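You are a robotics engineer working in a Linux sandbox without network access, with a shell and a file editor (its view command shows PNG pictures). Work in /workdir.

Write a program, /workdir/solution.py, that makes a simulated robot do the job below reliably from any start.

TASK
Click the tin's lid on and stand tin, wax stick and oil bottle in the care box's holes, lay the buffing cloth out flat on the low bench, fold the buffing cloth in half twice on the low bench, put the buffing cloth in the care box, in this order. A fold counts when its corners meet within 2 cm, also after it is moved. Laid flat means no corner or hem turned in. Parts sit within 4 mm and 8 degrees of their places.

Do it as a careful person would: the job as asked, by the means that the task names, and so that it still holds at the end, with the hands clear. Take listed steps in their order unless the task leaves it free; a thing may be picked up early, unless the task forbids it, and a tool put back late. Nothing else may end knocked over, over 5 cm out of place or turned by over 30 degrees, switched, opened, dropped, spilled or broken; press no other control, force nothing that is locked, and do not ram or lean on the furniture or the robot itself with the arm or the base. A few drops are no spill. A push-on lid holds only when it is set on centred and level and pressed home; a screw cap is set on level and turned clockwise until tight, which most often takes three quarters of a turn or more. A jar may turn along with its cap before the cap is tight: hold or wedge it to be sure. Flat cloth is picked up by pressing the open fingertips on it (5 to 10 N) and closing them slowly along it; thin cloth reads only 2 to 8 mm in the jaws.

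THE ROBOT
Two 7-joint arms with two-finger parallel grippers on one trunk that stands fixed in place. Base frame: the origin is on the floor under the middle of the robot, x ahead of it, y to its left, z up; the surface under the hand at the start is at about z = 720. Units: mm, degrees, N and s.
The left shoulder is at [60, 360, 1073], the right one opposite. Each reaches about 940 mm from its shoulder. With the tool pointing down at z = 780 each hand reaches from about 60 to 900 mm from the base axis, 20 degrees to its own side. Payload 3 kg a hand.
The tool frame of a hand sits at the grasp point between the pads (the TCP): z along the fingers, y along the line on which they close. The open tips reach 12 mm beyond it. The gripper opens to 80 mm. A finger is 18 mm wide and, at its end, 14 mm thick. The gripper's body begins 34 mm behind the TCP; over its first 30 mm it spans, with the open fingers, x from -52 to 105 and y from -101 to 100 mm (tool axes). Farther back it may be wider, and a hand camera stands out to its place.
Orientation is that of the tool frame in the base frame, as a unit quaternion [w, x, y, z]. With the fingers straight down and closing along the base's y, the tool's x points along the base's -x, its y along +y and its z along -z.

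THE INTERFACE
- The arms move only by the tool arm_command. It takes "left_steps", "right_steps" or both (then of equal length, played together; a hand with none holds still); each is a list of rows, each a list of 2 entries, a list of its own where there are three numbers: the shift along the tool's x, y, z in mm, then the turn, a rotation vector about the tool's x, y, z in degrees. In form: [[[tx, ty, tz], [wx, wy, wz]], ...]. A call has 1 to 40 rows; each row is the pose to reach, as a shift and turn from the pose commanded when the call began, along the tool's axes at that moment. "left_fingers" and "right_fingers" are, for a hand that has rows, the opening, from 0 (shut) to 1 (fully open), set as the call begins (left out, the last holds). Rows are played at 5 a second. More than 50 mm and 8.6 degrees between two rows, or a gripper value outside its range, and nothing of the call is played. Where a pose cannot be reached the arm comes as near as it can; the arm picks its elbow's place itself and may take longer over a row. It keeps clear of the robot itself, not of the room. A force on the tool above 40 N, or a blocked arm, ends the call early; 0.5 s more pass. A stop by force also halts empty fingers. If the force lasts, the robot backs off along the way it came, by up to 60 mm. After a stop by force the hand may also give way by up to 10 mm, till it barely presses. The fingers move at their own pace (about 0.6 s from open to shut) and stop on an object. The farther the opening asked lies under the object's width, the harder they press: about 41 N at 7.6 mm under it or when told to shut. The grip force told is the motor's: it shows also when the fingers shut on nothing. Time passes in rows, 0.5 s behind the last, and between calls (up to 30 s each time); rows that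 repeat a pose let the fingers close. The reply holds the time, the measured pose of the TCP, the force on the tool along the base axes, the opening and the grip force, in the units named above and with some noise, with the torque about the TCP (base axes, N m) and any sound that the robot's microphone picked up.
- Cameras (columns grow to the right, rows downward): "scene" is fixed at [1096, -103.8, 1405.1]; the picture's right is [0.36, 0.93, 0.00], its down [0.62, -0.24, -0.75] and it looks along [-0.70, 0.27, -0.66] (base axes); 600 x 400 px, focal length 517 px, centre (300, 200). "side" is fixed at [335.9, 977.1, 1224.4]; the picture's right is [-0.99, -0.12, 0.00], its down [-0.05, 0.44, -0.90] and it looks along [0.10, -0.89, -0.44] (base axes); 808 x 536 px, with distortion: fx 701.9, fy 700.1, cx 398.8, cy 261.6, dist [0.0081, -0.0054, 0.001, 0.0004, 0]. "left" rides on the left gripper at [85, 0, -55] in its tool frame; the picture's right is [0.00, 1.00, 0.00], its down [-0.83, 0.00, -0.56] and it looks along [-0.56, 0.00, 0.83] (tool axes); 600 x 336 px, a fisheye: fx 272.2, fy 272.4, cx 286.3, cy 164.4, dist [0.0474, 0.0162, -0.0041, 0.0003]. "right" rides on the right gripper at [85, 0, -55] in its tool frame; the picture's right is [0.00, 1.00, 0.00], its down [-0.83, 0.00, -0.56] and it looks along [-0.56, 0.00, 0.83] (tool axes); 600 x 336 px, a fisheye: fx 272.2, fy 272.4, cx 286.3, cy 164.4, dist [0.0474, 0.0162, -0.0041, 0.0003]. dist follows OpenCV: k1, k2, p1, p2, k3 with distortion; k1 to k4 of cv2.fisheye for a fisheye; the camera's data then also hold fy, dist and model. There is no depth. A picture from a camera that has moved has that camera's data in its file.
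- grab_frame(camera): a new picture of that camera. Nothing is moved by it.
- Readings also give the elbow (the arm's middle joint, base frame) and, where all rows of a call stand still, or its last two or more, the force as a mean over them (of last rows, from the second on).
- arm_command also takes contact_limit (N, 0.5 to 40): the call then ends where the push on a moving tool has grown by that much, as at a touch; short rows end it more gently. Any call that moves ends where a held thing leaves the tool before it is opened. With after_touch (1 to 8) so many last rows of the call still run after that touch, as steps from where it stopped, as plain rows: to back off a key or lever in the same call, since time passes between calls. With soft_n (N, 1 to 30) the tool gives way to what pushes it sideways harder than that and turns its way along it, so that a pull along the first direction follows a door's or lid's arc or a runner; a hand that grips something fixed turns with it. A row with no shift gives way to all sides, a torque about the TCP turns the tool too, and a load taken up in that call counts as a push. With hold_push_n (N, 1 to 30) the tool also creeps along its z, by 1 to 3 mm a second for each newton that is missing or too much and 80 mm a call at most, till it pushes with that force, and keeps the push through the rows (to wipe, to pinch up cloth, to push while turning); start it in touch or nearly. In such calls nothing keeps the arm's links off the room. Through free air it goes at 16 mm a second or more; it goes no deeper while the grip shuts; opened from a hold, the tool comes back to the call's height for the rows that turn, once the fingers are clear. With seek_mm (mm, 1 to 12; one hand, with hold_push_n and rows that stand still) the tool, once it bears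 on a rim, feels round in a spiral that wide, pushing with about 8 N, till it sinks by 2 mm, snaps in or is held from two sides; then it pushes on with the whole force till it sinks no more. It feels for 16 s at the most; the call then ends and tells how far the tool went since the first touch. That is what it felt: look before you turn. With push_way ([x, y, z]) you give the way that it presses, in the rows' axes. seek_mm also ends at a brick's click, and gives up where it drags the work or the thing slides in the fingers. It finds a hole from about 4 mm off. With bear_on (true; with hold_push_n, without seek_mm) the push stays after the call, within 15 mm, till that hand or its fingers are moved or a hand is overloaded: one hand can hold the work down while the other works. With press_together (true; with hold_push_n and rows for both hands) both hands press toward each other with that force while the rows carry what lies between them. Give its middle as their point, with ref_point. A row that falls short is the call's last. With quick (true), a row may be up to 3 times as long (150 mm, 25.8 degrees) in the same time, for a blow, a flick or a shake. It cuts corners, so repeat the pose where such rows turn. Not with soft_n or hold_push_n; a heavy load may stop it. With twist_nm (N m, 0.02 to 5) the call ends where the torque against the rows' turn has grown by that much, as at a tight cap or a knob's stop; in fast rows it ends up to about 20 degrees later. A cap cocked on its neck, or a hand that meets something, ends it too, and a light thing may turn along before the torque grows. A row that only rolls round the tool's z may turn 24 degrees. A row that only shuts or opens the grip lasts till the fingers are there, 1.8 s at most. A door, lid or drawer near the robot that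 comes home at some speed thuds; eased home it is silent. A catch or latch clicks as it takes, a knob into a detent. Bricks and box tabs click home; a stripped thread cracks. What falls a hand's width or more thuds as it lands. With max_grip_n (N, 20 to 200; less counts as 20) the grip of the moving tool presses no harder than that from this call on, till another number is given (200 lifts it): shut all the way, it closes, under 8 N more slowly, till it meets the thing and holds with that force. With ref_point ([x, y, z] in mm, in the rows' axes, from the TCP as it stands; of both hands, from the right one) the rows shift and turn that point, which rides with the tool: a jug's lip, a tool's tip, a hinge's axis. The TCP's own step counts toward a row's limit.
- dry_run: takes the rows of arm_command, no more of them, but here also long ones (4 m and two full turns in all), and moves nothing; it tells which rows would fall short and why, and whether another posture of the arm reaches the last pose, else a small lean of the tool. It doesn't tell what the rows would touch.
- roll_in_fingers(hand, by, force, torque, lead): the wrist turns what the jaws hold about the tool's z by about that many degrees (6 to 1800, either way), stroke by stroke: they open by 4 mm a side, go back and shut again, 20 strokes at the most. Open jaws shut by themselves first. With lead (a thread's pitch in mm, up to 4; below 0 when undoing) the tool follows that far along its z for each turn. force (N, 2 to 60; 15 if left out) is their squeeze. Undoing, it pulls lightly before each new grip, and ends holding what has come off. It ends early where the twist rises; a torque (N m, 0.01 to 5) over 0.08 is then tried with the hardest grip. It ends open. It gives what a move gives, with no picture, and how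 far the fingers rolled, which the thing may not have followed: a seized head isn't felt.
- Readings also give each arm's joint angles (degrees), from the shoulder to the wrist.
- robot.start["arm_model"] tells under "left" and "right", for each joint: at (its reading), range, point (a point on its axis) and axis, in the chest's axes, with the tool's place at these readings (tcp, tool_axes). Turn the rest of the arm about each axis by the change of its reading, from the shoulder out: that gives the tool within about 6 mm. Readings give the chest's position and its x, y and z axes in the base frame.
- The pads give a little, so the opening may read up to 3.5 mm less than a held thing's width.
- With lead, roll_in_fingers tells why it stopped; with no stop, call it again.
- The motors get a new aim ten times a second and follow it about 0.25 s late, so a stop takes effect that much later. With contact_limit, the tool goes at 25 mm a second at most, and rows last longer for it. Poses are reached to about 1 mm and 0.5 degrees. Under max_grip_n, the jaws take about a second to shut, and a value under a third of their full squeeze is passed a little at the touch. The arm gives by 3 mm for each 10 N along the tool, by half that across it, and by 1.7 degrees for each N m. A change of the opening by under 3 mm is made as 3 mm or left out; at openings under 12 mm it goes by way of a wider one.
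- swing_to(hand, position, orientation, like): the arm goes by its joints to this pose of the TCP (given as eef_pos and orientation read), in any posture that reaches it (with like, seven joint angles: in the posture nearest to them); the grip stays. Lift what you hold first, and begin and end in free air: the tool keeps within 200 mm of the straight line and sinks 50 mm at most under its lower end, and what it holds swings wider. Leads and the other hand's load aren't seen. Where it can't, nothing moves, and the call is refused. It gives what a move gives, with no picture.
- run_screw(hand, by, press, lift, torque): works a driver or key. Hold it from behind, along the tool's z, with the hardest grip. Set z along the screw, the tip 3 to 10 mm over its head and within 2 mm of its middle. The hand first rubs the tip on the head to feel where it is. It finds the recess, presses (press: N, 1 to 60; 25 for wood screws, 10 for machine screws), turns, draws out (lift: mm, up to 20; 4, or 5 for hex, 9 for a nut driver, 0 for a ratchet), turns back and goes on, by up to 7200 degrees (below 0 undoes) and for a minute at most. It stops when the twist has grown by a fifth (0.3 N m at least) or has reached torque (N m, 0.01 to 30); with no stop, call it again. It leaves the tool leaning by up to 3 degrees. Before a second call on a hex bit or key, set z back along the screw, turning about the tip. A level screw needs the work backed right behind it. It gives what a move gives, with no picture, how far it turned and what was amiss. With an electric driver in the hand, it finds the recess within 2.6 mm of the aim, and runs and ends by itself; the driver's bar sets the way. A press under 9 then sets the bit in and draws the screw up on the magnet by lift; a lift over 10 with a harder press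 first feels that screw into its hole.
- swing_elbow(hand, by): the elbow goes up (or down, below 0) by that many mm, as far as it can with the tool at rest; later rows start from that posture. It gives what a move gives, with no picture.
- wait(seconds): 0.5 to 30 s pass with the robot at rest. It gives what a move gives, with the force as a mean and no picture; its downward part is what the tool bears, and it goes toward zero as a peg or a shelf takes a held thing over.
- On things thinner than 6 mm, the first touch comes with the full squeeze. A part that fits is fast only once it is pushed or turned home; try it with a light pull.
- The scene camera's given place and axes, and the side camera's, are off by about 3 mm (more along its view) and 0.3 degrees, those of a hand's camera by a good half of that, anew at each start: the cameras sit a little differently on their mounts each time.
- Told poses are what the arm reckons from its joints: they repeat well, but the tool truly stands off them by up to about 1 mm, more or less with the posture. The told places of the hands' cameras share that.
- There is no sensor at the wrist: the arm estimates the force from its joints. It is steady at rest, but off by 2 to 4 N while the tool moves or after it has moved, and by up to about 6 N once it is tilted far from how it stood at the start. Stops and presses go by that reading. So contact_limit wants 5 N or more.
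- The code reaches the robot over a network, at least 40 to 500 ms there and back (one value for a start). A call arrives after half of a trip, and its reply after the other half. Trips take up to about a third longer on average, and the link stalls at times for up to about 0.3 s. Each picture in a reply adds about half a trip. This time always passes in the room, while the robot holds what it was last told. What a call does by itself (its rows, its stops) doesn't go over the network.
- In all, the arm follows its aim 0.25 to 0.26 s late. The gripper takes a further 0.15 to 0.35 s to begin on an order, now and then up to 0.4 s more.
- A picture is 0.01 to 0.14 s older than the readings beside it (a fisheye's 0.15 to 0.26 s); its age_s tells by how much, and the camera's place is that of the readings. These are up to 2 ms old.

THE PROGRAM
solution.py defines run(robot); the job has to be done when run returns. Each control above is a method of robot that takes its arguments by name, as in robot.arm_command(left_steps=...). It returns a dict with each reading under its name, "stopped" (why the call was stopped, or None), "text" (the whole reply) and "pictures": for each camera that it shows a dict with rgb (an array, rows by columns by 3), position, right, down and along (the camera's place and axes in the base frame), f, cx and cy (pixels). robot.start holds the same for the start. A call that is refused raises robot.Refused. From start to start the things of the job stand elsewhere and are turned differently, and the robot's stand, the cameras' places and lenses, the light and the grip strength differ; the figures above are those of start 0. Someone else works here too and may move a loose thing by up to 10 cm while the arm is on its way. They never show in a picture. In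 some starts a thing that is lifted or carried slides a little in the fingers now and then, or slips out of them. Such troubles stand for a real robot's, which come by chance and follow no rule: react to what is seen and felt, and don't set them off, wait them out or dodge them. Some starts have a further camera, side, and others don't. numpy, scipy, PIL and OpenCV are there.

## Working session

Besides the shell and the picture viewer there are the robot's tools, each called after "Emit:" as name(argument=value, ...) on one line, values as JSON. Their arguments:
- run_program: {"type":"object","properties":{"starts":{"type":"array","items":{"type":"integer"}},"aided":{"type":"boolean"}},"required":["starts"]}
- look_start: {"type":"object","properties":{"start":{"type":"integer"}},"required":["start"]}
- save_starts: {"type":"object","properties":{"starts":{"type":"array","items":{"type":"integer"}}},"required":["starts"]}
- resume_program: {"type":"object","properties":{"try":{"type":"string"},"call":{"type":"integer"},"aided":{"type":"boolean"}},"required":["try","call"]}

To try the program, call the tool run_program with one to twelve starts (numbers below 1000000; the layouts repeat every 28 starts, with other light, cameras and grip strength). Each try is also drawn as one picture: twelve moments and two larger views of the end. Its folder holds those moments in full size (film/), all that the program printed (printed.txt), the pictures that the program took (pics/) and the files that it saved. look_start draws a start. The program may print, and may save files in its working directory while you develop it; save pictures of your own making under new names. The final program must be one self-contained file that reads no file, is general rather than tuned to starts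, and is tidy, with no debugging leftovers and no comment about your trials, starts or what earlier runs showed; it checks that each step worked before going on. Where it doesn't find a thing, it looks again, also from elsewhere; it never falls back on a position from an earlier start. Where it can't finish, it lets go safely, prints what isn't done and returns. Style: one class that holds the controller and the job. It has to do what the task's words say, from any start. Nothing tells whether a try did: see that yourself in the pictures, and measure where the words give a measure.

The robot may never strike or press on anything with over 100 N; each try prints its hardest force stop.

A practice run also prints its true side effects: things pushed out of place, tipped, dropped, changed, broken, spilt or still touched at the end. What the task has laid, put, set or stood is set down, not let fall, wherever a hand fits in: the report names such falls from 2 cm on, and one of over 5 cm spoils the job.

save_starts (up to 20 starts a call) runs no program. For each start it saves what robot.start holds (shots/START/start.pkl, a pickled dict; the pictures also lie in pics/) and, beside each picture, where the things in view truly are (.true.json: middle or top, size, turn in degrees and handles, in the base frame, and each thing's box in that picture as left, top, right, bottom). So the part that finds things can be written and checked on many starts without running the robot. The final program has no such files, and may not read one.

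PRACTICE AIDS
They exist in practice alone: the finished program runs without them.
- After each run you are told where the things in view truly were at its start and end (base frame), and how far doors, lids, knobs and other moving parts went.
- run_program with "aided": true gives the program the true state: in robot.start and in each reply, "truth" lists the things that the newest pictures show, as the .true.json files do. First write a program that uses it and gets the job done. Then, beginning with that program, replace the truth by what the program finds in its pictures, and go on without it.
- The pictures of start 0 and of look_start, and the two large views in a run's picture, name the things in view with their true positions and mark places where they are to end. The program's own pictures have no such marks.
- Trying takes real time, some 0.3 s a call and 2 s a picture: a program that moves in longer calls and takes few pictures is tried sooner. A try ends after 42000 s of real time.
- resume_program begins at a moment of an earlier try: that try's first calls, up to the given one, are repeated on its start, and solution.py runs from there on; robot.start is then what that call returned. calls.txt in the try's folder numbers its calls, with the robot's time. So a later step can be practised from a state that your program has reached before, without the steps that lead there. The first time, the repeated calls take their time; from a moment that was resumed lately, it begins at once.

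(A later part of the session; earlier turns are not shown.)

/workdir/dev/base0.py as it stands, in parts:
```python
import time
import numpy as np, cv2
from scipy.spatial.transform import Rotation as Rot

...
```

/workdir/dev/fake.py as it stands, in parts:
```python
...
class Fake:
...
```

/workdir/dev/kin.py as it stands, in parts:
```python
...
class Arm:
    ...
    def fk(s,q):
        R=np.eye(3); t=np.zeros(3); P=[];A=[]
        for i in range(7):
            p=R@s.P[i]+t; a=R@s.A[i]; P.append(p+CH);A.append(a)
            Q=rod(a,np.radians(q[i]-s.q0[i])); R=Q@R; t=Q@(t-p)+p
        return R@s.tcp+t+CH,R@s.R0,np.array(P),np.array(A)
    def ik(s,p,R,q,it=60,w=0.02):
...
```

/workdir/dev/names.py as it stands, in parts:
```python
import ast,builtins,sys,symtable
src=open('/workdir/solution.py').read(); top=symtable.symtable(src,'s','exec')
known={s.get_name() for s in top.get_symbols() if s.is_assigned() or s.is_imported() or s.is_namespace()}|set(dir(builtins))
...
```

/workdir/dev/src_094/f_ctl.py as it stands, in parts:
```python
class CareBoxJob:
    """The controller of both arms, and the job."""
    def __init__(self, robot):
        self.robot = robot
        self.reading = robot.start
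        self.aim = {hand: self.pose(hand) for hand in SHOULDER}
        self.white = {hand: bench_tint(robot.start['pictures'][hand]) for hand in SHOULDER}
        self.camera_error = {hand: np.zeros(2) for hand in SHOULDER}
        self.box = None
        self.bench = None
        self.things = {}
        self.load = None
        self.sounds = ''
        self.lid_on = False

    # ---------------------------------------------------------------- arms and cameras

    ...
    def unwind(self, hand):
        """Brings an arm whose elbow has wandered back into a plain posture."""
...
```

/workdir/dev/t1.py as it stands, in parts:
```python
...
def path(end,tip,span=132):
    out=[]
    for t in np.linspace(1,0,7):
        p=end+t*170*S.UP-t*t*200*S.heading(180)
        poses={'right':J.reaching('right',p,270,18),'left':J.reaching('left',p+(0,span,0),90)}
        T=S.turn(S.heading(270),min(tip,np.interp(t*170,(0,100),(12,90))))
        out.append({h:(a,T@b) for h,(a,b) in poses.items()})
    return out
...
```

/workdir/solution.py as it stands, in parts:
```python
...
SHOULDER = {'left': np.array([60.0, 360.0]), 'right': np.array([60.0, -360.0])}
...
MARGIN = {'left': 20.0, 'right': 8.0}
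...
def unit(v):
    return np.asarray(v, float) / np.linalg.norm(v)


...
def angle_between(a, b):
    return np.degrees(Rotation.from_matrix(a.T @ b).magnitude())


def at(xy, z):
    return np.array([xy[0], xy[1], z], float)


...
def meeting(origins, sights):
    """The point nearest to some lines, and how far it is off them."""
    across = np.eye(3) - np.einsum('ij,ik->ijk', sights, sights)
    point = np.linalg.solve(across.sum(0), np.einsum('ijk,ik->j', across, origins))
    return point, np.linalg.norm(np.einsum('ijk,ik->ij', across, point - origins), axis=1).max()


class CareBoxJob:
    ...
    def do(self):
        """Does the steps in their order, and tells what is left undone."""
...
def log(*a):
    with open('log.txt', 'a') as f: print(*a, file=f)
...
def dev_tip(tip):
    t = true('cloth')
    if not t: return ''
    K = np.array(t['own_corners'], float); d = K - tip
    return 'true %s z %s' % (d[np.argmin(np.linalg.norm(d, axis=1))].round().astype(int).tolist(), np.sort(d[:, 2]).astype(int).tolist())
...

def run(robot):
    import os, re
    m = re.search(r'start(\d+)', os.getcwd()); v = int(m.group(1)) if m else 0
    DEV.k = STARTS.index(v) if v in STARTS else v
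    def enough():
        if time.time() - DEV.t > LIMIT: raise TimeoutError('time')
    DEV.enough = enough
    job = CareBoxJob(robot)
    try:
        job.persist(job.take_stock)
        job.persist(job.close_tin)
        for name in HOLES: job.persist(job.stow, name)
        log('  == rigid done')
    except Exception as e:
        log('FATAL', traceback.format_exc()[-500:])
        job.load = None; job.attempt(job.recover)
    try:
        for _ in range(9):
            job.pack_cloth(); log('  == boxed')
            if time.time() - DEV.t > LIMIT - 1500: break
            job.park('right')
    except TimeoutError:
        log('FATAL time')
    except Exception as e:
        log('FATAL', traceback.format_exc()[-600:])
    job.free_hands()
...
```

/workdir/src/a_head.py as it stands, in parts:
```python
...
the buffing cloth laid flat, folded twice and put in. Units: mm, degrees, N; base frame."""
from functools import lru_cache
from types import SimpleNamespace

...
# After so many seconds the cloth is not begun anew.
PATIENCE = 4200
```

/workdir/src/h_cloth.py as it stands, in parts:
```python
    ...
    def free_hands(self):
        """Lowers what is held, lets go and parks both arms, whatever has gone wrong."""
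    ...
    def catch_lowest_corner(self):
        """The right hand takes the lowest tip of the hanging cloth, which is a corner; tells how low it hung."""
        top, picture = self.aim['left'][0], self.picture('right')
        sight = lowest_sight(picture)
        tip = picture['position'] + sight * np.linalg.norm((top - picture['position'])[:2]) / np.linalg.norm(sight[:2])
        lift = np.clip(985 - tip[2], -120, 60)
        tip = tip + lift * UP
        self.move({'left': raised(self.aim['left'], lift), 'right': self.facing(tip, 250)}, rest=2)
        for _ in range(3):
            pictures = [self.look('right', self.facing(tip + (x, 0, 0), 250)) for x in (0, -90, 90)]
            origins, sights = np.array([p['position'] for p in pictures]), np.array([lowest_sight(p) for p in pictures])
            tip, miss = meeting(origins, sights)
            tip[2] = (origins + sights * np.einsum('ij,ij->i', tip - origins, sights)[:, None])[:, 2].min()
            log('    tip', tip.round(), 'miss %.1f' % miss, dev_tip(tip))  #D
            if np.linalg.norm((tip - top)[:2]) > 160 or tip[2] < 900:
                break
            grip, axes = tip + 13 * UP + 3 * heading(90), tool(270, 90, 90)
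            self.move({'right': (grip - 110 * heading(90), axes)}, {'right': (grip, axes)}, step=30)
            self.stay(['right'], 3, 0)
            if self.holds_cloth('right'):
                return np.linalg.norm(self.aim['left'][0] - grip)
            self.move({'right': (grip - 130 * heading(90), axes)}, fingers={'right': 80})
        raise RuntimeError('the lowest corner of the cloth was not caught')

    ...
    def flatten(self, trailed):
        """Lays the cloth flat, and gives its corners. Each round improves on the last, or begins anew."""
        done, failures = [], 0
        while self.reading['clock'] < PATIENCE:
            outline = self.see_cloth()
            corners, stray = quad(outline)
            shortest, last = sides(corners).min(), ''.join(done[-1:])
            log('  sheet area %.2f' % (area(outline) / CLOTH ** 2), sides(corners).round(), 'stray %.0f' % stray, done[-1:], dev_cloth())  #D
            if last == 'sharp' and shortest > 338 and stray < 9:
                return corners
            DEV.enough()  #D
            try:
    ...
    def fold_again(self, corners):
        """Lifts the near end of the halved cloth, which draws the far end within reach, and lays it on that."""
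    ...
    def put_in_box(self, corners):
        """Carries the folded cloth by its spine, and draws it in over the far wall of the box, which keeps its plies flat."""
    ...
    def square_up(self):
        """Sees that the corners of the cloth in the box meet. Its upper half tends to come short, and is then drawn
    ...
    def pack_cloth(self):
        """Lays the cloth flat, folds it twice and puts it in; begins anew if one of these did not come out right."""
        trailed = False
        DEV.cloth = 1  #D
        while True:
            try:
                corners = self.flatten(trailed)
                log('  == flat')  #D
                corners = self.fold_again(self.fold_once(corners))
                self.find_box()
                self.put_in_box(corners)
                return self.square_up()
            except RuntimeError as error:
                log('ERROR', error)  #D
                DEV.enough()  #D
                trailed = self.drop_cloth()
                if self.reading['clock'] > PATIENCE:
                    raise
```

```bash
cd /workdir; for r in 091 094; do ls -ld --time-style=+%H:%M:%S runs/${r}_*/solution.py | awk '{print $6}' | sort | sed -n '1p;$p' | tr '\n' ' '; echo -n ' logs '; ls -ld --time-style=+%H:%M:%S runs/${r}_*/log.txt | awk '{print $6}' | sort | sed -n '1p;$p' | tr '\n' ' '; echo -n ' film '; ls -ld --time-style=+%H:%M:%S runs/${r}_*/film.png | awk '{print $6}' | sort | sed -n '1p;$p' | tr '\n' ' '; echo -n ' firstpkl '; ls -ld --time-style=+%H:%M:%S runs/${r}_*/p00*.pkl | awk '{print $6}' | sort | sed -n '1p;$p' | tr '\n' ' '; echo; done; ls -ld --time-style=+%H:%M:%S dev/src_094 runs/095_* | awk '{print $6,$7}' | head -3; cat src/g_rigid.py | sed -n 1,347p
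```

```text
02:14:26 02:15:08  logs 03:48:26 04:11:57  film 00:00:00 00:00:00  firstpkl 02:14:39 02:15:39 
07:32:39 07:33:41  logs 09:13:07 09:23:59  film 00:00:00 00:00:00  firstpkl 07:32:55 07:34:26 
07:30:19 dev/src_094
09:57:43 runs/095_start0

    # ---------------------------------------------------------------- finding the box and the things

    def in_box(self, x, y, z):
        return self.box.middle + self.box.axes @ (x, y, z)

    def seat(self, name):
        return self.in_box(*HOLES[name][:2], FLOOR + height(name) / 2)

    def in_hole(self, name, pose):
        return name in HOLES and tilt(pose) < 1 and np.linalg.norm(pose.middle - self.seat(name)) < 5

    def find_box(self):
        """Finds the box, and how far the left camera sits off its told place; tells whether the box has been moved."""
        self.park('right')
        old = self.box
        stowed = [name for name, pose in self.things.items() if self.in_hole(name, pose)]
        targets = [(540, 60), (540, -120), (560, 240), (660, 60), (440, 0)]
        for target in [None, old.middle + (30, 80, 0), *targets] if old else targets:
            box = old if target is None else spot_box(self.overlook(at(target, INSERT), 440, 180))
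            if not box:
                continue
            over = box.middle + box.axes @ (5, 116, INSERT + 150 + (60 if self.load else 0))
            box, error, contrast = fit_box([self.look('left', (over, tool(side))) for side in (235, 145, 55)], box)
            log('box', box.middle.round(1), round(azimuth(box.axes[:, 0]), 1), 'camera', error.round(1), 'contrast %.2f' % contrast)  #D
            if contrast > 0.5:
                self.box = box
                self.bench = at(box.middle, BENCH) if old is None else self.bench
                self.camera_error['left'] += error
                self.things.update({name: SimpleNamespace(middle=self.seat(name), axes=box.axes) for name in stowed})
                return old is None or np.linalg.norm(box.middle - old.middle) > 5
        raise RuntimeError('the care box was not found')

    def box_in_place(self, picture):
        box, _, contrast = fit_box([picture], self.box)
        shift = box.middle + 116 * box.axes[:, 1] - self.in_box(0, 116, 0)
        log('    box check', shift.round(1), 'contrast %.2f' % contrast)  #D
        return contrast > 0.3 and np.linalg.norm(shift) < 5

    def survey(self, names, around=None):
        """Looks for things from three sides: all over the board and the bench, or close round a point."""
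        self.rise('left', 880)
        self.unwind('left')
        if around is None:
            views = [(self.in_box(-20, 200, BOARD), 320, 90, 30), (self.in_box(0, 200, BOARD), 320, 180, 30),
                     (self.in_box(50, 150, BOARD), 430, 180, 0)]
        else:
            views = [(around, 260, 80, 15), (around, 260, 190, 15), (around, 280, 135, -10),
                     (around, 300, 180, 35), (around, 300, 120, 35)]
        poses = [pose for pose in (self.viewpoint(*view) for view in views) if at_ease('left', pose)][:3]
        pictures = [self.look('left', pose) for pose in poses if self.can_follow('left', [pose])][::-1]
        for name in names:
            self.things.pop(name, None)
        for name in sorted(names, key=list(PROFILES).index):
            pose = search(name, pictures, self.box, self.things) if len(pictures) > 1 else None
            dev_thing(self, name, pose, 'survey')  #D
            if pose and pose.match > {'lid': 0.5, 'bottle': 0.03}.get(name, 0.08):
                self.things[name] = pose

    def find(self, name):
        """Makes sure that a thing's place is known; unless it stands upright, it is looked at from close by."""
        for around in (None, self.in_box(-60, 330, BOARD), self.in_box(200, 200, BOARD), self.in_box(0, 0, BOARD)):
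            if name not in self.things:
                self.survey([name], around)
        if name in self.things and tilt(self.things[name]) > 1:
            self.survey([name], self.things[name].middle)
        if name not in self.things:
            raise RuntimeError(f'the {name} was not found')
        return self.things[name]

    def confirm(self, name, picture):
        """Refits a thing in a close picture, and tells how far it moved; forgets it if it is no longer there."""
        old = self.things.pop(name)
        middle, spread = old.middle, np.array([4, 4, 0, 0, 0, 8])
        if tilt(old) < 1:
            middle = at(middle, terrain(self.box, outside(name, old)).max() + height(name) / 2)
        above = RIM - 4 if self.in_hole(name, old) else 0
        pose = climb(matcher(name, [picture], 4, self.things, above=above), middle, old.axes, spread)
        pose = climb(matcher(name, [picture], 1.5, self.things, above=above), pose.middle, pose.axes, spread / 4, 8, 30)
        dev_thing(self, name, pose, 'confirm')  #D
        if pose.match < {'lid': 0.6, 'bottle': 0.06}.get(name, 0.08):
            raise RuntimeError(f'the {name} is no longer in its place')
        self.things[name] = pose
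        return np.linalg.norm(pose.middle - old.middle)

    def obstacles(self, name, pose, ground):
        """Points of what stands round a pose, but for the named thing and the ground that it rests on."""
        points = grid(pose[0] - 250, pose[0] + 250, 0, 3).reshape(-1, 3)
        points[:, 2] = terrain(self.box, points)
        level = points[:, 2] <= ground + 1
        points[level & (np.linalg.norm(points[:, :2] - pose[0][:2], axis=1) < 75), 2] -= 10
        keep = ~level | (np.arange(len(points)) % 7 == 0)
        return np.vstack([points[keep]] + [outside(other, p) for other, p in self.things.items() if other != name])

    def choose(self, hand, name, poses, width, ground, before=(), enough=8):
        """Of some poses, the first that is clear enough of all else and in reach; failing that, the clearest."""
        gaps = [min(hand_gap(pose, width, self.obstacles(name, pose, ground)), enough) for pose in poses]
        order = [k for k in np.argsort(np.negative(gaps), kind='stable') if gaps[k] > 0.5 and at_ease(hand, poses[k])]
        for k in order[:10]:
            if self.can_follow(hand, [*before, raised(poses[k], 100), poses[k]]):
                log('   chose', k, 'gap %.1f' % gaps[k], 'side %.0f' % twist(hand, *poses[k])[1])  #D
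                return poses[k]
        return None

    # ---------------------------------------------------------------- picking and placing

    def grip_poses(self, name, lean=0):
        """Ways to take a thing: from above if it stands, else across it with the hand leaning toward its top."""
        thing = self.things[name]
        axis = thing.axes[:, 2]
        if tilt(thing) < 1:
            point = thing.middle + (GRIP_HEIGHT[name] - height(name) / 2) * UP
            sides = np.arange(45, 300, 15.0) if name != 'stick' else azimuth(thing.axes[:, 0]) + np.arange(0, 360, 90)
            return [(point, tool(side)) for side in sorted(sides, key=lambda side: abs(wrap(side - 165)))]
        lowest = outside(name, thing)[:, 2].min() + 14.5 + 9 * np.sin(np.radians(lean))
        highest = height(name) - 12 if squat(name) else min(height(name) - 18, 54)
        points = [thing.middle + axis * (up - height(name) / 2) for up in (highest, highest - 14, 16)]
        return [(at(point, max(point[2], lowest)), tool(azimuth(axis) + flip, lean, azimuth(-axis)))
                for point in points[:1 if squat(name) else 3] for flip in (0, 180)]

    def ground_under(self, name):
        return terrain(self.box, outside(name, self.things[name])).min()

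    def pick(self, hand, name, grip):
        """Takes a thing by the given pose, which follows the thing if a last look shows it a little elsewhere."""
        width = 2 * radius(name)
        self.rise(hand, 865)
        hover = raised(grip, max(outside(name, self.things[name])[:, 2].max() + 45 - grip[0][2], 60))
        old = self.things[name]
        axes = grip[1] if tilt(old) < 50 else tool(twist(hand, *grip)[1])
        self.move({hand: (at(grip[0], max(hover[0][2], 865)), axes)}, {hand: (hover[0], axes)}, rest=2, fingers={hand: 80})
        if self.confirm(name, self.picture(hand)) > 12:
            raise RuntimeError(f'the {name} has been moved')
        thing = self.things[name]
        spin = thing.axes @ old.axes.T if name == 'stick' or tilt(thing) > 1 else np.eye(3)
        grip = thing.middle + spin @ (grip[0] - old.middle), spin @ grip[1]
        self.settle(hand, raised(grip, 32), fingers={hand: min(width + 18, 80)})
        if self.move({hand: grip}, step=8, contact_limit=8):
            self.things.pop(name)
            raise RuntimeError(f'the fingers met something on the way to the {name}')
        self.stay([hand], 3, 0)
        del self.things[name]
        if abs(self.opening(hand) - width + 1) > 5:
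            raise RuntimeError(f'the {name} is not in the fingers')
        position, axes = self.pose(hand)
        middle = (thing.middle - position) @ axes * (1, 0, 1)
        self.load = SimpleNamespace(name=name, hand=hand, middle=middle, axes=axes.T @ thing.axes)

    def holding_at(self, middle, axes):
        """The hand's pose, turned as given, that puts the middle of its load at a point."""
        return middle - axes @ self.load.middle, axes

    def carry(self, pose, over=0):
        """Carries the load to a pose, clear of what stands on the way."""
        hand, name = self.load.hand, self.load.name
        start = self.aim[hand]
        way = np.linspace(start[0], pose[0], 20)
        tops = [outside(other, thing)[:, 2].max() for other, thing in self.things.items()
                if np.linalg.norm(way[:, :2] - thing.middle[:2], axis=1).min() < 85]
        z = max(max([RIM, *tops]) + 14 + GRIP_HEIGHT[name], 820, start[0][2] + over)
        self.move({hand: (at(start[0], z), start[1])}, {hand: (at(pose[0], max(z, pose[0][2])), pose[1])},
                  {hand: pose}, step=30, rest=2)

    def release(self, spare=20):
        hand, self.load = self.load.hand, None
        self.stay([hand], 2, min(self.opening(hand) + spare, 80))
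        position, axes = self.aim[hand]
        self.move({hand: (position - 35 * axes[:, 2], axes)}, step=12)

    def set_down(self, pose):
        """Sets the load down at a pose, by touch, and lets go."""
        hand, name = self.load.hand, self.load.name
        self.carry(raised(pose, 15))
        self.move({hand: raised(pose, -12)}, step=4, contact_limit=6)
        position, axes = self.pose(hand)
        self.things[name] = SimpleNamespace(middle=position + axes @ self.load.middle, axes=axes @ self.load.axes)
        self.release()

    def free_spots(self, name):
        """Places on the bench in front of the board that the left hand reaches with ease."""
        spots = [self.in_box(x, y, BENCH) for x in (215, 245, 275) for y in (150, 200, 100, 50, 0, -50)]
        spots = [spot for spot in spots if np.linalg.norm(spot[:2] - SHOULDER['left']) < 775
                 and all(np.linalg.norm(spot[:2] - p.middle[:2]) > 90 for o, p in self.things.items() if o != name)]
        return sorted(spots, key=lambda spot: np.linalg.norm(spot[:2] - SHOULDER['left']) > 730)

    def resting_poses(self, name, grip, lean, sides):
        """Poses of a hand with this grip that rest the thing on a free spot, leaning as given toward each side."""
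        thing = self.things[name]
        axis = thing.axes[:, 2]
        spin = azimuth(axis) if tilt(thing) > 1 else azimuth(grip[1][:, 0])
        tip = turn(heading(spin + 90), lean - tilt(thing))
        lowest = ((outside(name, thing) - grip[0]) @ tip.T)[:, 2].min()
        poses = []
        for spot in self.free_spots(name):
            for side in sides:
                change = turn(UP, side - spin) @ tip
                poses.append((at(spot + change @ (grip[0] - thing.middle), BENCH - lowest), change @ grip[1]))
        return poses

    def stand_up(self, name, make_room=True):
        """Moves a thing to a free spot: upright if a hand can manage that, else lying so that it can next time.
        If no hand gets at it, its neighbour is moved instead."""
        slope, width, ground = tilt(self.things[name]), 2 * radius(name) + 18, self.ground_under(name)
        rock = 22 if squat(name) else 0
        if slope < 50:
            ways = [(hand, min(slope, lean), 0, range(55, 415, 45)) for hand in SHOULDER for lean in (30, 15, 0)]
        else:
            ways = [('left', 24, rock, (55, 40, 70)), ('left', 0, 90, (55,)), ('right', 0, 90, (55, 145, 190))]
        self.unwind('left')
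        for hand, lean, end_lean, sides in ways:
            if hand == 'right':
                self.park('left')
            for option in self.grip_poses(name, lean)[:1 if end_lean < 90 < 2 * slope else 6]:
                grip = self.choose(hand, name, [option], width, ground, enough=3)
                rest = grip and self.choose(hand, name, self.resting_poses(name, grip, end_lean, sides), width, BENCH,
                                            [raised(grip, 100)])
                if rest:
                    self.pick(hand, name, grip)
                    self.set_down(rest)
                    if hand == 'right':
                        self.park(hand)
                    return self.survey([name], self.things[name].middle)
        for other, pose in self.things.items():
            if make_room and not self.in_hole(other, pose) and 0 < np.linalg.norm(pose.middle - self.things[name].middle) < 130:
                return self.stand_up(other, False)
        self.things.pop(name)
        raise RuntimeError(f'no hand can get at the {name}')

    def standing(self, name, firmly=False):
        """Has a thing stand upright in the left hand's reach, and if asked wholly on one level, as it must to be pressed on."""
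        for _ in range(5):
            thing = self.find(name)
            ring = thing.middle + (radius(name) - 2) * np.array([heading(a) for a in range(0, 360, 20)])
            handy = at_ease('left', (at(thing.middle, 880), tool(180)))
            if tilt(thing) < 1 and handy and not (firmly and np.ptp(terrain(self.box, ring)) > 0):
                return
            self.stand_up(name)
        raise RuntimeError(f'the {name} does not stand')

    def take(self, name):
        self.unwind('left')
        grip = self.choose('left', name, self.grip_poses(name), 2 * radius(name) + 18, self.ground_under(name))
        if grip is None:
            self.things.pop(name)
            raise RuntimeError(f'the left hand cannot get at the {name}')
        self.pick('left', name, grip)

    def put_aside(self):
        """Sets the load down on a free spot, turned as it is."""
        hand, name = self.load.hand, self.load.name
        axes = self.aim[hand][1]
        lowest = outside(name, SimpleNamespace(middle=0, axes=axes @ self.load.axes))[:, 2].min()
        poses = [self.holding_at(at(spot, BENCH - lowest), axes) for spot in self.free_spots(name)]
        pose = self.choose(hand, name, poses, 2 * radius(name) + 18, BENCH)
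        if pose is None:
            raise RuntimeError(f'there is no free spot for the {name}')
        self.set_down(pose)

    # ---------------------------------------------------------------- lid, tin, wax stick and bottle

    def over_tin(self, axes):
        """The hand's pose, turned as given, with the lid in it home on the tin."""
        rise = height('tin') - height('open tin') / 2 - height('lid') / 2
        return self.holding_at(self.things['open tin'].middle + rise * UP, axes)

    def press_lid(self, home):
        """Sets the lid on, feels for the rim if it sits high, and presses; tells whether it clicked."""
        self.settle('left', raised(home, 16))
        self.sounds = ''
        self.move({'left': raised(home, -6)}, step=3, contact_limit=6)
        log('   lid touch', (self.pose('left')[0] - home[0]).round(1))  #D
        touch = self.pose('left')[0][2]
        if touch > home[0][2] + 4:
            self.stay(['left'], 3, hold_push_n=10, seek_mm=4)
            log('   lid seek', (self.pose('left')[0] - home[0]).round(1))  #D
        if 'snap' not in self.sounds and self.pose('left')[0][2] < max(home[0][2] + 6.5, touch - 4):
            self.stay(['left'], 8, hold_push_n=30)
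            if 'snap' not in self.sounds:
                self.move({'left': raised(self.aim['left'], -16)}, step=1, contact_limit=40)
        log('   lid pressed', (self.pose('left')[0] - home[0]).round(1), self.sounds)  #D
        return 'snap' in self.sounds

    def close_tin(self):
        """Clicks the lid on, and is left holding the shut tin by it."""
        self.standing('open tin', firmly=True)
        self.standing('lid')
        self.take('lid')
        side = azimuth(self.aim['left'][1][:, 0])
        sides = sorted(np.arange(45, 300, 15.0), key=lambda s: abs(wrap(s - side)))
        home = self.choose('left', 'open tin', [self.over_tin(tool(s)) for s in sides], 70, BOARD)
        if home is None:
            raise RuntimeError('the lid cannot be brought over the tin')
        for shift in (0, 2.5, -2.5):
            self.carry(raised(home, 70))
            if self.confirm('open tin', self.picture('left')) > 12:
                raise RuntimeError('the tin has been moved')
            home = self.over_tin(home[1])
            if self.press_lid((home[0] + shift * home[1][:, 0], home[1])):
                position, axes = self.pose('left')
                self.load.name, self.lid_on = 'tin', True
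                self.load.middle = (self.things.pop('open tin').middle + 2 * UP - position) @ axes * (1, 0, 1)
                self.load.middle[2] = GRIP_HEIGHT['tin'] - height('tin') / 2
                return self.move({'left': raised(self.aim['left'], 30)})
        raise RuntimeError('the lid did not click')

    def over_hole(self, name):
        """The hand's pose with its load in the hole."""
        axes = self.aim['left'][1]
        if name == 'stick':
            spins = wrap(azimuth(self.box.axes[:, 0]) - azimuth((axes @ self.load.axes)[:, 0]) + np.arange(0, 360, 90))
        else:
            spins = np.arange(-180, 180, 6.0)
        poses = [self.holding_at(self.seat(name), turn(UP, spin) @ axes) for spin in sorted(spins, key=abs)]
        home = self.choose('left', name, poses, self.opening('left') + 7, FLOOR, enough=3)
        if home is None:
            raise RuntimeError(f'the {name} cannot be brought over its hole')
        return home

    def stow(self, name):
        """Stands a thing in its hole."""
        if not self.load:
            if self.in_hole(name, self.find(name)):
                return
            self.standing(name)
            self.take(name)
        home, depth = self.over_hole(name), INSERT - FLOOR
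        self.carry(raised(home, depth + 30))
        if not self.box_in_place(self.picture('left')):
            self.rise('left', 950)
            self.take_stock()
            home = self.over_hole(name)
            self.carry(raised(home, depth + 30))
        self.settle('left', raised(home, depth + 6))
        self.move({'left': raised(home, -6)}, step=3, contact_limit=6)
        log('   insert', name, (self.pose('left')[0] - home[0]).round(1))  #D
        if self.pose('left')[0][2] > home[0][2] + 5:
            self.stay(['left'], 3, hold_push_n=8, seek_mm=4)
            log('   seek', name, (self.pose('left')[0] - home[0]).round(1))  #D
        if self.pose('left')[0][2] > home[0][2] + 10:
            raise RuntimeError(f'the {name} did not go into its hole')
        self.things[name] = SimpleNamespace(middle=self.seat(name), axes=self.box.axes)
        self.release(7)
        self.move({'left': raised(home, 70)}, rest=2, fingers={'left': 80})
        self.confirm(name, self.picture('left'))
        if not self.in_hole(name, self.things[name]):
            del self.things[name]
            raise RuntimeError(f'the {name} does not stand in its hole')
```

```bash
cd /workdir; cat src/b_colours.py | cut -c1-200; cat src/c_geom.py src/d_see.py; sed -n 1,59p src/e_sheet.py
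```

```text
# Hue, its tolerance and the least saturation, all measured from the colour of the bench.
COLOURS = {'polish': (-76, 11, 0.3), 'wax': (-58, 11, 0.23), 'glass': (-44, 13, 0.18), 'green': (190, 38, 0.15),
           'cap': (124, 30, 0.13), 'cloth': (143, 16, 0.33)}


def unit(v):
    return np.asarray(v, float) / np.linalg.norm(v)


def turn(axis, degrees):
    return Rotation.from_rotvec(unit(axis) * degrees, degrees=True).as_matrix()


def heading(degrees):
    return np.array([np.cos(np.radians(degrees)), np.sin(np.radians(degrees)), 0.0])


def azimuth(v):
    return np.degrees(np.arctan2(v[1], v[0]))


def wrap(degrees, period=360):
    return (degrees + period / 2) % period - period / 2


def angle_between(a, b):
    return np.degrees(Rotation.from_matrix(a.T @ b).magnitude())


def at(xy, z):
    return np.array([xy[0], xy[1], z], float)


def tool(camera_side, lean=0.0, toward=None):
    """Fingers down with the camera toward an azimuth; the tips then lean toward another (default: the same)."""
    down = np.column_stack([heading(camera_side), heading(camera_side - 90), -UP])
    return turn(heading((camera_side if toward is None else toward) - 90), lean) @ down


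def project(picture, points):
    """Pixels (column, row) of points in a hand camera's fisheye picture."""
    axes = np.array([picture['right'], picture['down'], picture['along']], np.float32)
    c = (points - picture['position']).astype(np.float32) @ axes.T
    r = np.hypot(c[..., 0], c[..., 1]) + 1e-6
    t = np.arctan2(r, c[..., 2])
    k1, k2, k3, k4 = (float(k) for k in picture['dist'])
    t2 = t * t
    s = t * (1 + t2 * (k1 + t2 * (k2 + t2 * (k3 + t2 * k4)))) / r
    return np.stack([picture['cx'] + picture['f'] * c[..., 0] * s, picture['cy'] + picture['fy'] * c[..., 1] * s], -1)


def sample(image, pixels):
    return cv2.remap(image, pixels.astype(np.float32), None, cv2.INTER_LINEAR)


def grid(low, high, z, step):
    """Points of a level plane; rows run along x and columns along y."""
    x, y = np.meshgrid(np.arange(low[0], high[0], step), np.arange(low[1], high[1], step), indexing='ij')
    return np.stack([x, y, np.full(x.shape, float(z))], -1)


def tint(rgb):
    """log(red / green) and log(blue / green) of each pixel."""
    logs = np.log(cv2.GaussianBlur(rgb.astype(np.float32), (0, 0), 0.6) + 6)
    return logs[..., [0, 2]] - logs[..., 1:2]


def bench_tint(picture):
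    """The tint of the bench's wood in this camera: the commonest warm one among the light pixels on the bench."""
    pixels = project(picture, grid((350, -300), (900, 700), BENCH, 8))
    tints, light = sample(tint(picture['rgb']), pixels), sample(picture['rgb'], pixels).mean(2)
    seen = (light > 0) & (pixels[..., 1] < 220)
    tints = tints[seen & (light >= np.median(light[seen]))]
    warm = tints[tints[:, 0] - tints[:, 1] >= np.median(tints[:, 0] - tints[:, 1])]
    return np.median(warm, 0)


def prepare(picture, white, pose, opening, load=None):
    """The picture with its tints, and with a mask of the pixels that the hand and its load do not cover."""
    clear = np.zeros(picture['rgb'].shape[:2], np.float32)
    clear[2:-25, 2:-2] = 1
    covers = [[(x, side * (opening / 2 + y), z) for x in (-10, 10)
               for y, z in ((0, 12), (13, 12), (0, -8), (28, -22), (28, -34), (12, -34))] for side in (-1, 1)]
    for points in covers + ([outside(load.name, load)] if load else []):
        hull = cv2.convexHull(project(picture, np.array(points) @ pose[1].T + pose[0]).round().astype(np.int32))
        cv2.fillConvexPoly(clear, hull, 0)
        cv2.polylines(clear, [hull], True, 0, 13)
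    return dict(picture, clear=clear, tint=tint(picture['rgb']) - white)


def evidence(picture, colour):
    """From -1 (no) to 1 (yes) for each pixel: has it this colour? Greys are common, so they count for less."""
    if colour not in picture:
        u, v = picture['tint'][..., 0], picture['tint'][..., 1]
        if colour in ('grey', 'mirror'):
            doubt = np.clip(-0.5 * (u + 0.025), -0.012, 0.012) if colour == 'grey' else 0
            margin = np.minimum(0.24 - np.hypot(u + 0.07, v - 0.07), doubt)
        else:
            hue, tolerance, least = COLOURS[colour]
            saturation = np.hypot(u, v)
            off = np.abs(wrap(np.degrees(np.arctan2(v, u)) - hue))
            margin = np.minimum(saturation - least, np.radians(tolerance - off) * saturation)
        picture[colour] = (np.clip(margin / 0.04, -1, 1) * picture['clear']).astype(np.float32)
    return picture[colour]


@lru_cache(maxsize=None)
def surface(name, step):
    """Points on a thing, about its middle, with their normals (as long as their areas) and colours."""
    points, normals, colours = [], [], []
    r0, z0 = 0, 0
    for r1, z1, colour in PROFILES[name]:
        rings = int(np.ceil(np.hypot(r1 - r0, z1 - z0) / step))
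        for t in (np.arange(rings) + 0.5) / rings:
            r, z = r0 + t * (r1 - r0), z0 + t * (z1 - z0)
            count = 4 * int(np.ceil(r * 1.8 / step))
            for k in np.arange(count) + 0.5:
                if name == 'stick':
                    side, along = divmod(4 * k / count, 1)
                    out = heading(90 * side)
                    point, girth = r * (out + (2 * along - 1) * heading(90 * side + 90)), 8 * r
                else:
                    out = heading(360 * k / count)
                    point, girth = r * out, 2 * np.pi * r
                points.append(point + (z - height(name) / 2) * UP)
                normals.append(((z1 - z0) * out + (r0 - r1) * UP) * girth / count / rings)
                colours.append(colour)
        r0, z0 = r1, z1
    return np.array(points, np.float32), np.array(normals, np.float32), np.array(colours)


def height(name):
    return PROFILES[name][-1][1]


def radius(name):
    return PROFILES[name][0][0]


def outside(name, pose, step=4):
    return surface(name, step)[0] @ pose.axes.T + pose.middle


def tilt(pose):
    return np.degrees(np.arccos(np.clip(pose.axes[2, 2], -1, 1)))


def terrain(box, points):
    """Height of the bench, the board or the box under these points."""
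    x, y = np.moveaxis((points - box.middle) @ box.axes, -1, 0)[:2]
    z = np.where((abs(x) < 135) & (abs(y - 50) < 220), BOARD, BENCH)
    z = np.where((abs(x) < 120) & (abs(y) < 157.5), RIM, z)
    z = np.where((abs(x) < 112) & (abs(y + 37) < 112.5), FLOOR, z)
    z = np.where((abs(x) < 112) & (abs(y - 116) < 33.5), INSERT, z)
    for hole_x, hole_y, half in HOLES.values():
        z = np.where(np.hypot(x - hole_x, y - hole_y) < half + 5, FLOOR, z)
    return z


def squat(name):
    return height(name) < 2 * radius(name)


def matcher(name, pictures, step, others=None, box=None, above=0):
    """A function that rates many poses of a thing at once: their scores, and those of a perfect match.
    What other things cover, or what is not above a height, does not count. With a box given, a pose must rest."""
    points, normals, colours = surface(name, step)
    kinds, kind = np.unique(colours, return_inverse=True)
    views = []
    for picture in pictures:
        covered = np.zeros_like(picture['clear'])
        for other, pose in (others or {}).items():
            hull = cv2.convexHull(project(picture, outside(other, pose)).round().astype(np.int32))
            cv2.fillConvexPoly(covered, hull, 1)
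            cv2.polylines(covered, [hull], True, 1, 3)
        images = [np.minimum(evidence(picture, k), 1 - 1.2 * covered) if box else evidence(picture, k) * (1 - covered)
                  for k in kinds]
        stack = np.vstack([cv2.GaussianBlur(image, (0, 0), 0.3 + 0.3 * step) for image in images])
        views.append((picture, stack, picture['clear'] * (1 - covered)))

    def rate(middles, axes):
        axes = axes.astype(np.float32).transpose(0, 2, 1)
        where, facing = points @ axes + middles[:, None].astype(np.float32), normals @ axes
        facing *= where[..., 2:] > above
        score, best = 0, 0
        for picture, stack, clear in views:
            rows, columns = clear.shape
            sight = picture['position'].astype(np.float32) - where
            distance = np.linalg.norm(picture['position'] - middles, axis=1, keepdims=True)
            area = np.maximum(np.einsum('ijk,ijk->ij', facing, sight), 0) * picture['f'] ** 2 / distance ** 3
            pixels = np.clip(project(picture, where), 0, (columns - 1, rows - 1)).astype(np.float32)
            best += (area * sample(clear, pixels)).sum(1)
            pixels[..., 1] += rows * kind
            score += (area * sample(stack, pixels)).sum(1)
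        if box:
            gaps = np.sort(where[:, ::3, 2] - terrain(box, where[:, ::3]), axis=1)
            score -= 0.02 * best * (np.clip(gaps[:, 0] - 5, 0, 20) + np.clip(-gaps[:, gaps.shape[1] // 12] - 4, 0, 20))
        return score, best
    return rate


def climb(rate, middle, axes, spread, rounds=14, count=50):
    """The best pose nearby; spread gives the mm along and the degrees about x, y and z that are searched."""
    random = np.random.default_rng(0)
    mean, covariance = np.zeros(6), np.eye(6)
    for _ in range(rounds):
        tries = random.multivariate_normal(mean, covariance, count)
        steps = tries * spread
        turns = Rotation.from_rotvec(steps[:, 3:], degrees=True).as_matrix()
        good = tries[np.argsort(-rate(middle + steps[:, :3], turns @ axes)[0])[:count // 5]]
        covariance = 0.4 * covariance + 0.6 * (good - mean).T @ (good - mean) / len(good)
        mean = good.mean(0)
    mean = mean * spread
    middle, axes = middle + mean[:3], Rotation.from_rotvec(mean[3:], degrees=True).as_matrix() @ axes
    score, best = (value[0] for value in rate(middle[None], axes[None]))
    return SimpleNamespace(middle=middle, axes=axes, score=score, match=score / max(best, 100))


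def search(name, pictures, box, others):
    """Finds a thing, standing, leaning or lying, in pictures taken from two places or more."""
    plane = grid(box.middle - (230, 230, 0), box.middle + (400, 650, 0), BOARD + 15, 3)
    peaks = []
    for colour in TELLTALES[name]:
        for picture in pictures[:2]:
            heat = np.maximum(sample(evidence(picture, colour), project(picture, plane)), 0)
            heat = cv2.GaussianBlur(heat, (0, 0), 3)
            spots = np.argwhere((heat == cv2.dilate(heat, np.ones((13, 13)))) & (heat > 0.15))
            peaks += [plane[i, j] for i, j in sorted(spots, key=lambda s: -heat[s[0], s[1]])[:10]]
    random = np.random.default_rng(0)
    rough, rate = matcher(name, pictures, 8, others, box), matcher(name, pictures, 4, others, box)
    found = []
    for lean in (0, 30, 90, 180) if squat(name) else (0, 90):
        guesses = []
        for peak in peaks:
            axes = Rotation.from_euler('ZY', [(a, lean) for a in random.uniform(0, 360, 150)], degrees=True).as_matrix()
            middles = peak + random.normal(0, 0.12 * height(name) + 6, (150, 3))
            middles[:, 2] = terrain(box, middles) + (radius(name) if lean == 90 else height(name) / 2)
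            score = rough(middles, axes)[0]
            guesses.append((score.max(), middles[score.argmax()], axes[score.argmax()]))
        for _, middle, axes in sorted(guesses, key=lambda guess: -guess[0])[:3]:
            pose = climb(rate, middle, axes, (6, 6, 4, 12, 12, 20) if lean % 180 else (6, 6, 4, 0, 0, 20))
            if lean == 0 or (tilt(pose) > 15 if squat(name) else 50 < tilt(pose) < 130):
                found.append((pose.score * (1.15 if lean == 0 else 1), pose))
    return max(found, key=lambda entry: entry[0], default=(0, None))[1]


def shades(picture):
    """Two images: one is high on the wood round the holes and low in them, one is high on the tops of the walls."""
    return np.moveaxis(picture['rgb'].astype(np.float32) @ np.array([[1, 0], [0, 0], [-0.7, 1]], np.float32), -1, 0)


def spot_box(picture):
    """The box's rough pose, by the thin light lines that the tops of its walls make; None if it is not to be seen."""
    plane = grid((50, -700), (1050, 600), RIM, 2.5)
    pixels = project(picture, plane)
    view = np.log(sample(shades(picture)[1], pixels) + 10)
    lines = np.tanh(4 * cv2.morphologyEx(view, cv2.MORPH_TOPHAT, np.ones((7, 7)))) * sample(picture['clear'], pixels)
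    lines -= cv2.GaussianBlur(lines, (0, 0), 6)
    patch = grid((-200, -200), (200, 200), 0, 2.5)
    best = 0.12, None
    for yaw in range(-42, 43, 2):
        axes = turn(UP, yaw)
        x, y, _ = np.moveaxis(patch @ axes, -1, 0)
        walls = (abs(x) < 120) & (abs(y) < 157.5) & ((abs(x) > 112) | (abs(y) > 149.5) | (abs(y - 78.7) < 4))
        likeness = cv2.matchTemplate(lines, walls.astype(np.float32) / walls.sum().item(), cv2.TM_CCORR)
        i, j = np.unravel_index(likeness.argmax(), likeness.shape)
        if likeness[i, j] > best[0]:
            best = likeness[i, j], SimpleNamespace(middle=at(plane[i, j] + 200, 0), axes=axes)
    log('    spot %.2f' % best[0])  #D
    return best[1]


def box_edges():
    """Points on the rims of the holes and on the edges of the walls' tops, with the ways to their light sides."""
    rims, walls = [], []
    for name, (x, y, half) in HOLES.items():
        for angle in np.arange(0, 360, 7.5) + 3.75:
            normal = heading(90 * round(angle / 90) if name == 'stick' else angle)
            rims.append(((x, y, INSERT) + half * heading(angle) / (heading(angle) @ normal), normal))
    for sign in (-1, 1):
        for edge in (-1, 1):
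            walls += [((x, 116 + 37.3 * sign + 4 * edge, RIM), (0, -edge, 0)) for x in range(-105, 106, 7)]
            walls += [((116 * sign + 4 * edge, y, RIM), (-edge, 0, 0)) for y in (*range(88, 145, 3), *range(0, 70, 6))]
    return [np.array(edges, float).swapaxes(0, 1) for edges in (rims, walls)]


def fit_box(pictures, box):
    """Fits the box in close pictures. If they are several, taken with the hand turned differently, they also tell how
    far the camera sits off its told place. Gives the box's pose, that error and the contrast at the walls."""
    edges = box_edges()

    def contrasts(v, images, width):
        error, totals = np.append(v[3:], (0, 0)), np.zeros((2, 2))
        for picture, pair in zip(pictures, images):
            for total, image, (points, normals) in zip(totals, pair, edges):
                sides = np.stack([points + width * normals, points - width * normals]) @ turn(UP, v[2]).T + at(v, 0)
                pixels = project(picture, sides - error[0] * picture['right'] - error[1] * picture['down'])
                (light, dark), seen = sample(image, pixels), sample(picture['clear'], pixels).min(0)
                total += seen @ np.tanh((light - dark) / 50), seen.sum()
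        return totals[:, 0] / np.maximum(totals[:, 1], 60)

    v = np.array([*box.middle[:2], azimuth(box.axes[:, 0]), 0, 0][:5 if len(pictures) > 1 else 3])
    for width in (4, 2, 1.5):
        images = [[cv2.GaussianBlur(image, (0, 0), 0.6 * width) for image in shades(picture)] for picture in pictures]
        simplex = v + np.vstack([0 * v, np.eye(len(v)) * width / 2])
        v = minimize(lambda w: -contrasts(w, images, width) @ (1, 0.3), v, method='Nelder-Mead',
                     options={'initial_simplex': simplex, 'xatol': 0.03}).x
    return SimpleNamespace(middle=at(v, 0), axes=turn(UP, v[2])), v[3:], contrasts(v, images, 4)[1]


def largest_patch(mask):
    """The pixels (column, row) round the largest patch of a mask."""
    mask = cv2.morphologyEx(mask.astype(np.uint8), cv2.MORPH_OPEN, np.ones((3, 3), np.uint8))
    contours = cv2.findContours(mask, cv2.RETR_EXTERNAL, cv2.CHAIN_APPROX_NONE)[0]
    contour = max(contours, key=cv2.contourArea, default=None)
    if contour is None or cv2.contourArea(contour) < 300:
        raise RuntimeError('the cloth is not to be seen')
    return contour[:, 0]


def cloth_outline(pictures, middle, reach, step, z=BENCH + 2):
    """The outline of the cloth on a level plane, within some reach of a point. Later pictures count for more."""
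    plane = grid(middle[:2] - reach, middle[:2] + reach, z, step)
    votes = sum(3 ** k * sample(evidence(picture, 'cloth'), project(picture, plane)) for k, picture in enumerate(pictures))
    columns, rows = largest_patch(votes > 0).T
    return plane[rows, columns]


def area(outline):
    return cv2.contourArea(outline[:, :2].astype(np.float32))


def corner(outline, toward):
    """The point of an outline that sticks out most toward an azimuth, and whether it is a clean right angle."""
    around = np.roll(outline, -np.argmax(outline @ heading(toward)), 0)
    tip, hems, offsets = around[0], [], []
    for side in (around, around[::-1]):
        distance = np.linalg.norm(side - tip, axis=1)
        points = side[np.argmax(distance > 10):np.argmax(distance > 55)]
        if len(points) < 5:
            return SimpleNamespace(point=tip, clean=False)
        hem = unit(points[-3:].mean(0) - points[:3].mean(0))
        hems.append(hem)
        offsets.append(abs(np.cross(points - tip, hem)[:, 2]).max())
    log('    corner', tip[:2].round(), 'angle %.0f' % np.degrees(np.arccos(hems[0] @ hems[1])), np.round(offsets, 1))  #D
    return SimpleNamespace(point=tip, clean=abs(hems[0] @ hems[1]) < 0.3 and max(offsets) < 7)


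def hems_meeting(outline, toward):
    """Where the hems of a corner would meet, the way out along its diagonal, and how far the cloth ends short of that."""
    around = np.roll(outline, -np.argmax(outline @ heading(toward)), 0)
    middles, hems = [], []
    for side in (around, around[::-1]):
        distance = np.linalg.norm(side - around[0], axis=1)
        points = side[np.argmax(distance > 45):np.argmax(distance > 110)]
        if len(points) < 10:
            return None
        middles.append(points.mean(0))
        hems.append(unit(points[:len(points) // 2].mean(0) - points[len(points) // 2:].mean(0)))
    if abs(hems[0] @ hems[1]) > 0.3:
        return None
    point, out = meeting(np.array(middles), np.array(hems))[0], unit(hems[0] + hems[1])
    return SimpleNamespace(point=point, out=out, short=((point - outline) @ out).min())


def top_corner(picture, tip, toward):
    """The corner of the uppermost ply of a stack, whose tip points toward an azimuth: where the innermost edges meet."""
```

```bash
cd /workdir; ls -d runs/* | tail -1; grep -n "DRAG\|APART" src/a_head.py | head
```

```text
runs/097_start280
57:SPAN, APART = 140.0, 5
61:DRAG = [10, 25, 40, 55, 70]
```

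```bash
cd /workdir; python - <<'E'
def sub(path, old, new):
    s=open(path).read(); assert s.count(old)==1, (path, old[:50], s.count(old)); open(path,'w').write(s.replace(old,new))
A='src/a_head.py'; H='src/h_cloth.py'; F='src/f_ctl.py'
sub(A,"from functools import lru_cache\n","import time\nfrom functools import lru_cache\n")
sub(A,"PATIENCE = 4200","PATIENCE = 5100")
sub(F,"        self.lid_on = False\n","        self.lid_on = False\n        self.deadline = time.time() + PATIENCE\n")
sub(H,"while self.reading['clock'] < PATIENCE:","while time.time() < self.deadline:")
sub(H,"if self.reading['clock'] > PATIENCE:","if time.time() > self.deadline:")
E
cat > dev/clean.py <<'E'
"""Writes the final solution.py: the sources without the lines for development."""
import ast, glob, re
s=''.join(open(f).read() for f in sorted(glob.glob('/workdir/src/[a-i]_*.py')))
s=''.join(l for l in s.splitlines(True) if not l.rstrip().endswith('#D'))
L=s.splitlines(True)
for n in ast.walk(ast.parse(s)):
    if isinstance(n,ast.ExceptHandler) and n.name and not any(isinstance(m,ast.Name) and m.id==n.name for m in ast.walk(n)):
        L[n.lineno-1]=L[n.lineno-1].replace(' as '+n.name,'')
s=''.join(L)
s=re.sub(r'def angle_between.*?\n\n\n','',s,flags=re.S)
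s=s.rstrip('\n')+'\n\n\ndef run(robot):\n    CareBoxJob(robot).do()\n'
open('/workdir/solution.py','w').write(s)
E
python dev/clean.py; python -m py_compile solution.py; python dev/names.py; grep -nE "DEV|log\(|dev_|#D|angle_between" solution.py | grep -v "np.log"; python - <<'E'
import ast,builtins,symtable
s=open('/workdir/solution.py').read(); t=symtable.symtable(s,'s','exec'); top={x.get_name() for x in t.get_symbols()}
def walk(b):
    for x in b.get_symbols():
        if x.is_global() and x.get_name() not in top and not hasattr(builtins,x.get_name()): print('undefined',b.get_name(),x.get_name())
        if b.get_type()=='function' and x.is_local() and x.is_assigned() and not x.is_referenced() and x.get_name()!='_' and not any(x.get_name() in [y.get_name() for y in c.get_symbols()] for c in b.get_children()): print('unused',b.get_name(),x.get_name())
    for c in b.get_children(): walk(c)
walk(t); print(len(s.splitlines()),'lines')
E
cat dev/fake.py | head -40
```

```text
missing attrs set() unused methods set()
unused globals {'run'}
191:    """log(red / green) and log(blue / green) of each pixel."""
unused between lean0
unused between side0
unused between lean1
unused between side1
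unused prepare side
unused box_edges sign
unused box_edges edge
unused contrasts total
unused quad yaw
unused rows position
unused rows axes
unused move leg
unused unwind axes
unused find_box over
unused grip_poses axis
unused grip_poses point
unused grip_poses lowest
unused carry way
unused put_aside lowest
unused take_hems deeper
unused catch_lowest_corner miss
unused smooth pull
unused smooth out
unused genexpr onward
unused genexpr high
unused fold_once middle
unused fold_once room
unused lift_packet position
unused lift_packet axes
1757 lines
import sys,pickle,json,glob,copy; sys.path.insert(0,'/workdir/dev')
import numpy as np
from kin import L,Rr,Rot
class Fake:
    class Refused(Exception): pass
    def __init__(s,n):
        s.start=pickle.load(open(f'/workdir/shots/{n}/start.pkl','rb'))
        th={}
        for f in glob.glob(f'/workdir/shots/{n}/pics/*.true.json'):
            for t in json.load(open(f))['things']: th[t['name']+str('top' in t)]=t
        s.start['truth']=list(th.values())
        s.arm={'left':L,'right':Rr}; s.q={h:np.array(s.start[h+'_joint angles']) for h in s.arm}
        s.c={h:s.arm[h].fk(s.q[h])[:2] for h in s.arm}; s.t=0; s.op={h:80 for h in s.arm}
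    def reply(s):
        r=dict(s.start); r['clock']=round(s.t,1); r['pictures']={}
        for h in s.arm:
            p,R,_,_=s.arm[h].fk(s.q[h]); x,y,z,w=Rot.from_matrix(R).as_quat()
            r[h+'_eef_pos']=p.tolist(); r[h+'_orientation']=[w,x,y,z]; r[h+'_joint angles']=s.q[h].tolist(); r[h+'_opening']=s.op[h]
        return r
    def arm_command(s,**k):
        for h in s.arm:
            if h+'_fingers' in k: s.op[h]=max(3,80*k[h+'_fingers'])
            if h+'_steps' in k:
                p0,R0=s.c[h]; rows=k[h+'_steps']; assert len(rows)<=40
                worst=0
                for t,w in rows:
                    p=p0+R0@np.array(t); R=R0@Rot.from_rotvec(w,degrees=True).as_matrix()
                    assert np.linalg.norm(p-s.c[h][0])<=50.01 and np.degrees(Rot.from_matrix(R.T@s.c[h][1]).magnitude())<=24
                    s.c[h]=(p,R); s.q[h],e,a=s.arm[h].ik(p,R,s.q[h],it=25); worst=max(worst,e+3*a)
                if worst>2: print('short',h,round(worst),s.c[h][0].round(),s.q[h].round())
                s.c[h]=s.arm[h].fk(s.q[h])[:2]
        s.t+=len(rows)/5+0.7
        return s.reply()
    def grab_frame(s,camera):
        s.t+=0.3
        p=dict(s.start['pictures'][camera]); return {'pictures':{camera:p},'truth':s.start['truth']}
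```

```bash
cd /workdir; python - <<'E'
def sub(path, old, new):
    s=open(path).read(); assert s.count(old)==1, (path, old[:50], s.count(old)); open(path,'w').write(s.replace(old,new))
sub('src/h_cloth.py',"tip, miss = meeting(origins, sights)","tip = meeting(origins, sights)[0]")
sub('src/h_cloth.py',"log('    tip', tip.round(), 'miss %.1f' % miss, dev_tip(tip))","log('    tip', tip.round(), dev_tip(tip))")
sub('src/f_ctl.py',"""            position, axes = self.aim[hand]
            away = SHOULDER[hand] + 540 * unit(position[:2] - SHOULDER[hand])""","""            away = SHOULDER[hand] + 540 * unit(self.aim[hand][0][:2] - SHOULDER[hand])""")
E
python dev/clean.py; cat > dev/t_smoke.py <<'E'
import sys; sys.path.insert(0,'dev'); sys.path.insert(0,'.')
import numpy as np, solution as S
from fake import Fake, Rot
from types import SimpleNamespace as N
class F(Fake):
    def swing_to(s,hand,position,orientation,like):
        w,x,y,z=orientation; R=Rot.from_quat([x,y,z,w]).as_matrix(); s.q[hand]=s.arm[hand].ik(np.array(position),R,like)[0]; s.c[hand]=s.arm[hand].fk(s.q[hand])[:2]; return s.reply()
    def swing_elbow(s,hand,by): return s.reply()
    def reply(s):
        r=Fake.reply(s); r['stopped']=None
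        for h in s.arm: r[h+'_opening']=max(4,r[h+'_opening'])
        return r
j=S.CareBoxJob(F(0)); j.box=N(middle=np.array([500.,-80,0]),axes=np.eye(3)); j.bench=S.at(j.box.middle,720)
j.see_edge=lambda hand,end,along,inward: end+S.MARGIN[hand]*along
seen=iter([True,False]); j.ply_stays=lambda *a: next(seen)
S.cloth_outline=lambda p,m,*a: m; S.corner=lambda o,t: N(point=o)
P=np.array([[430,222,726],[430,397,726],[605,397,726],[605,222,726.]])
j.see_folded=lambda *a: P; j.see_stack=lambda c,side=90: np.array([[600,397,723.]]*4); S.spread=lambda p: 5
c=j.fold_again(np.array([[395,222,723],[395,397,723],[745,397,723],[745,222,723.]])); print('folded',j.reading['clock'])
j.put_in_box(c); j.square_up(); j.unwind('left'); j.free_hands(); print('boxed',j.reading['clock'], j.deadline>0)
E
timeout 60 python dev/t_smoke.py; cp solution.py dev/final_098.py; rm -rf dev/src_098; cp -r src dev/src_098
```

```text
folded 39.1
boxed 71.6 True
```

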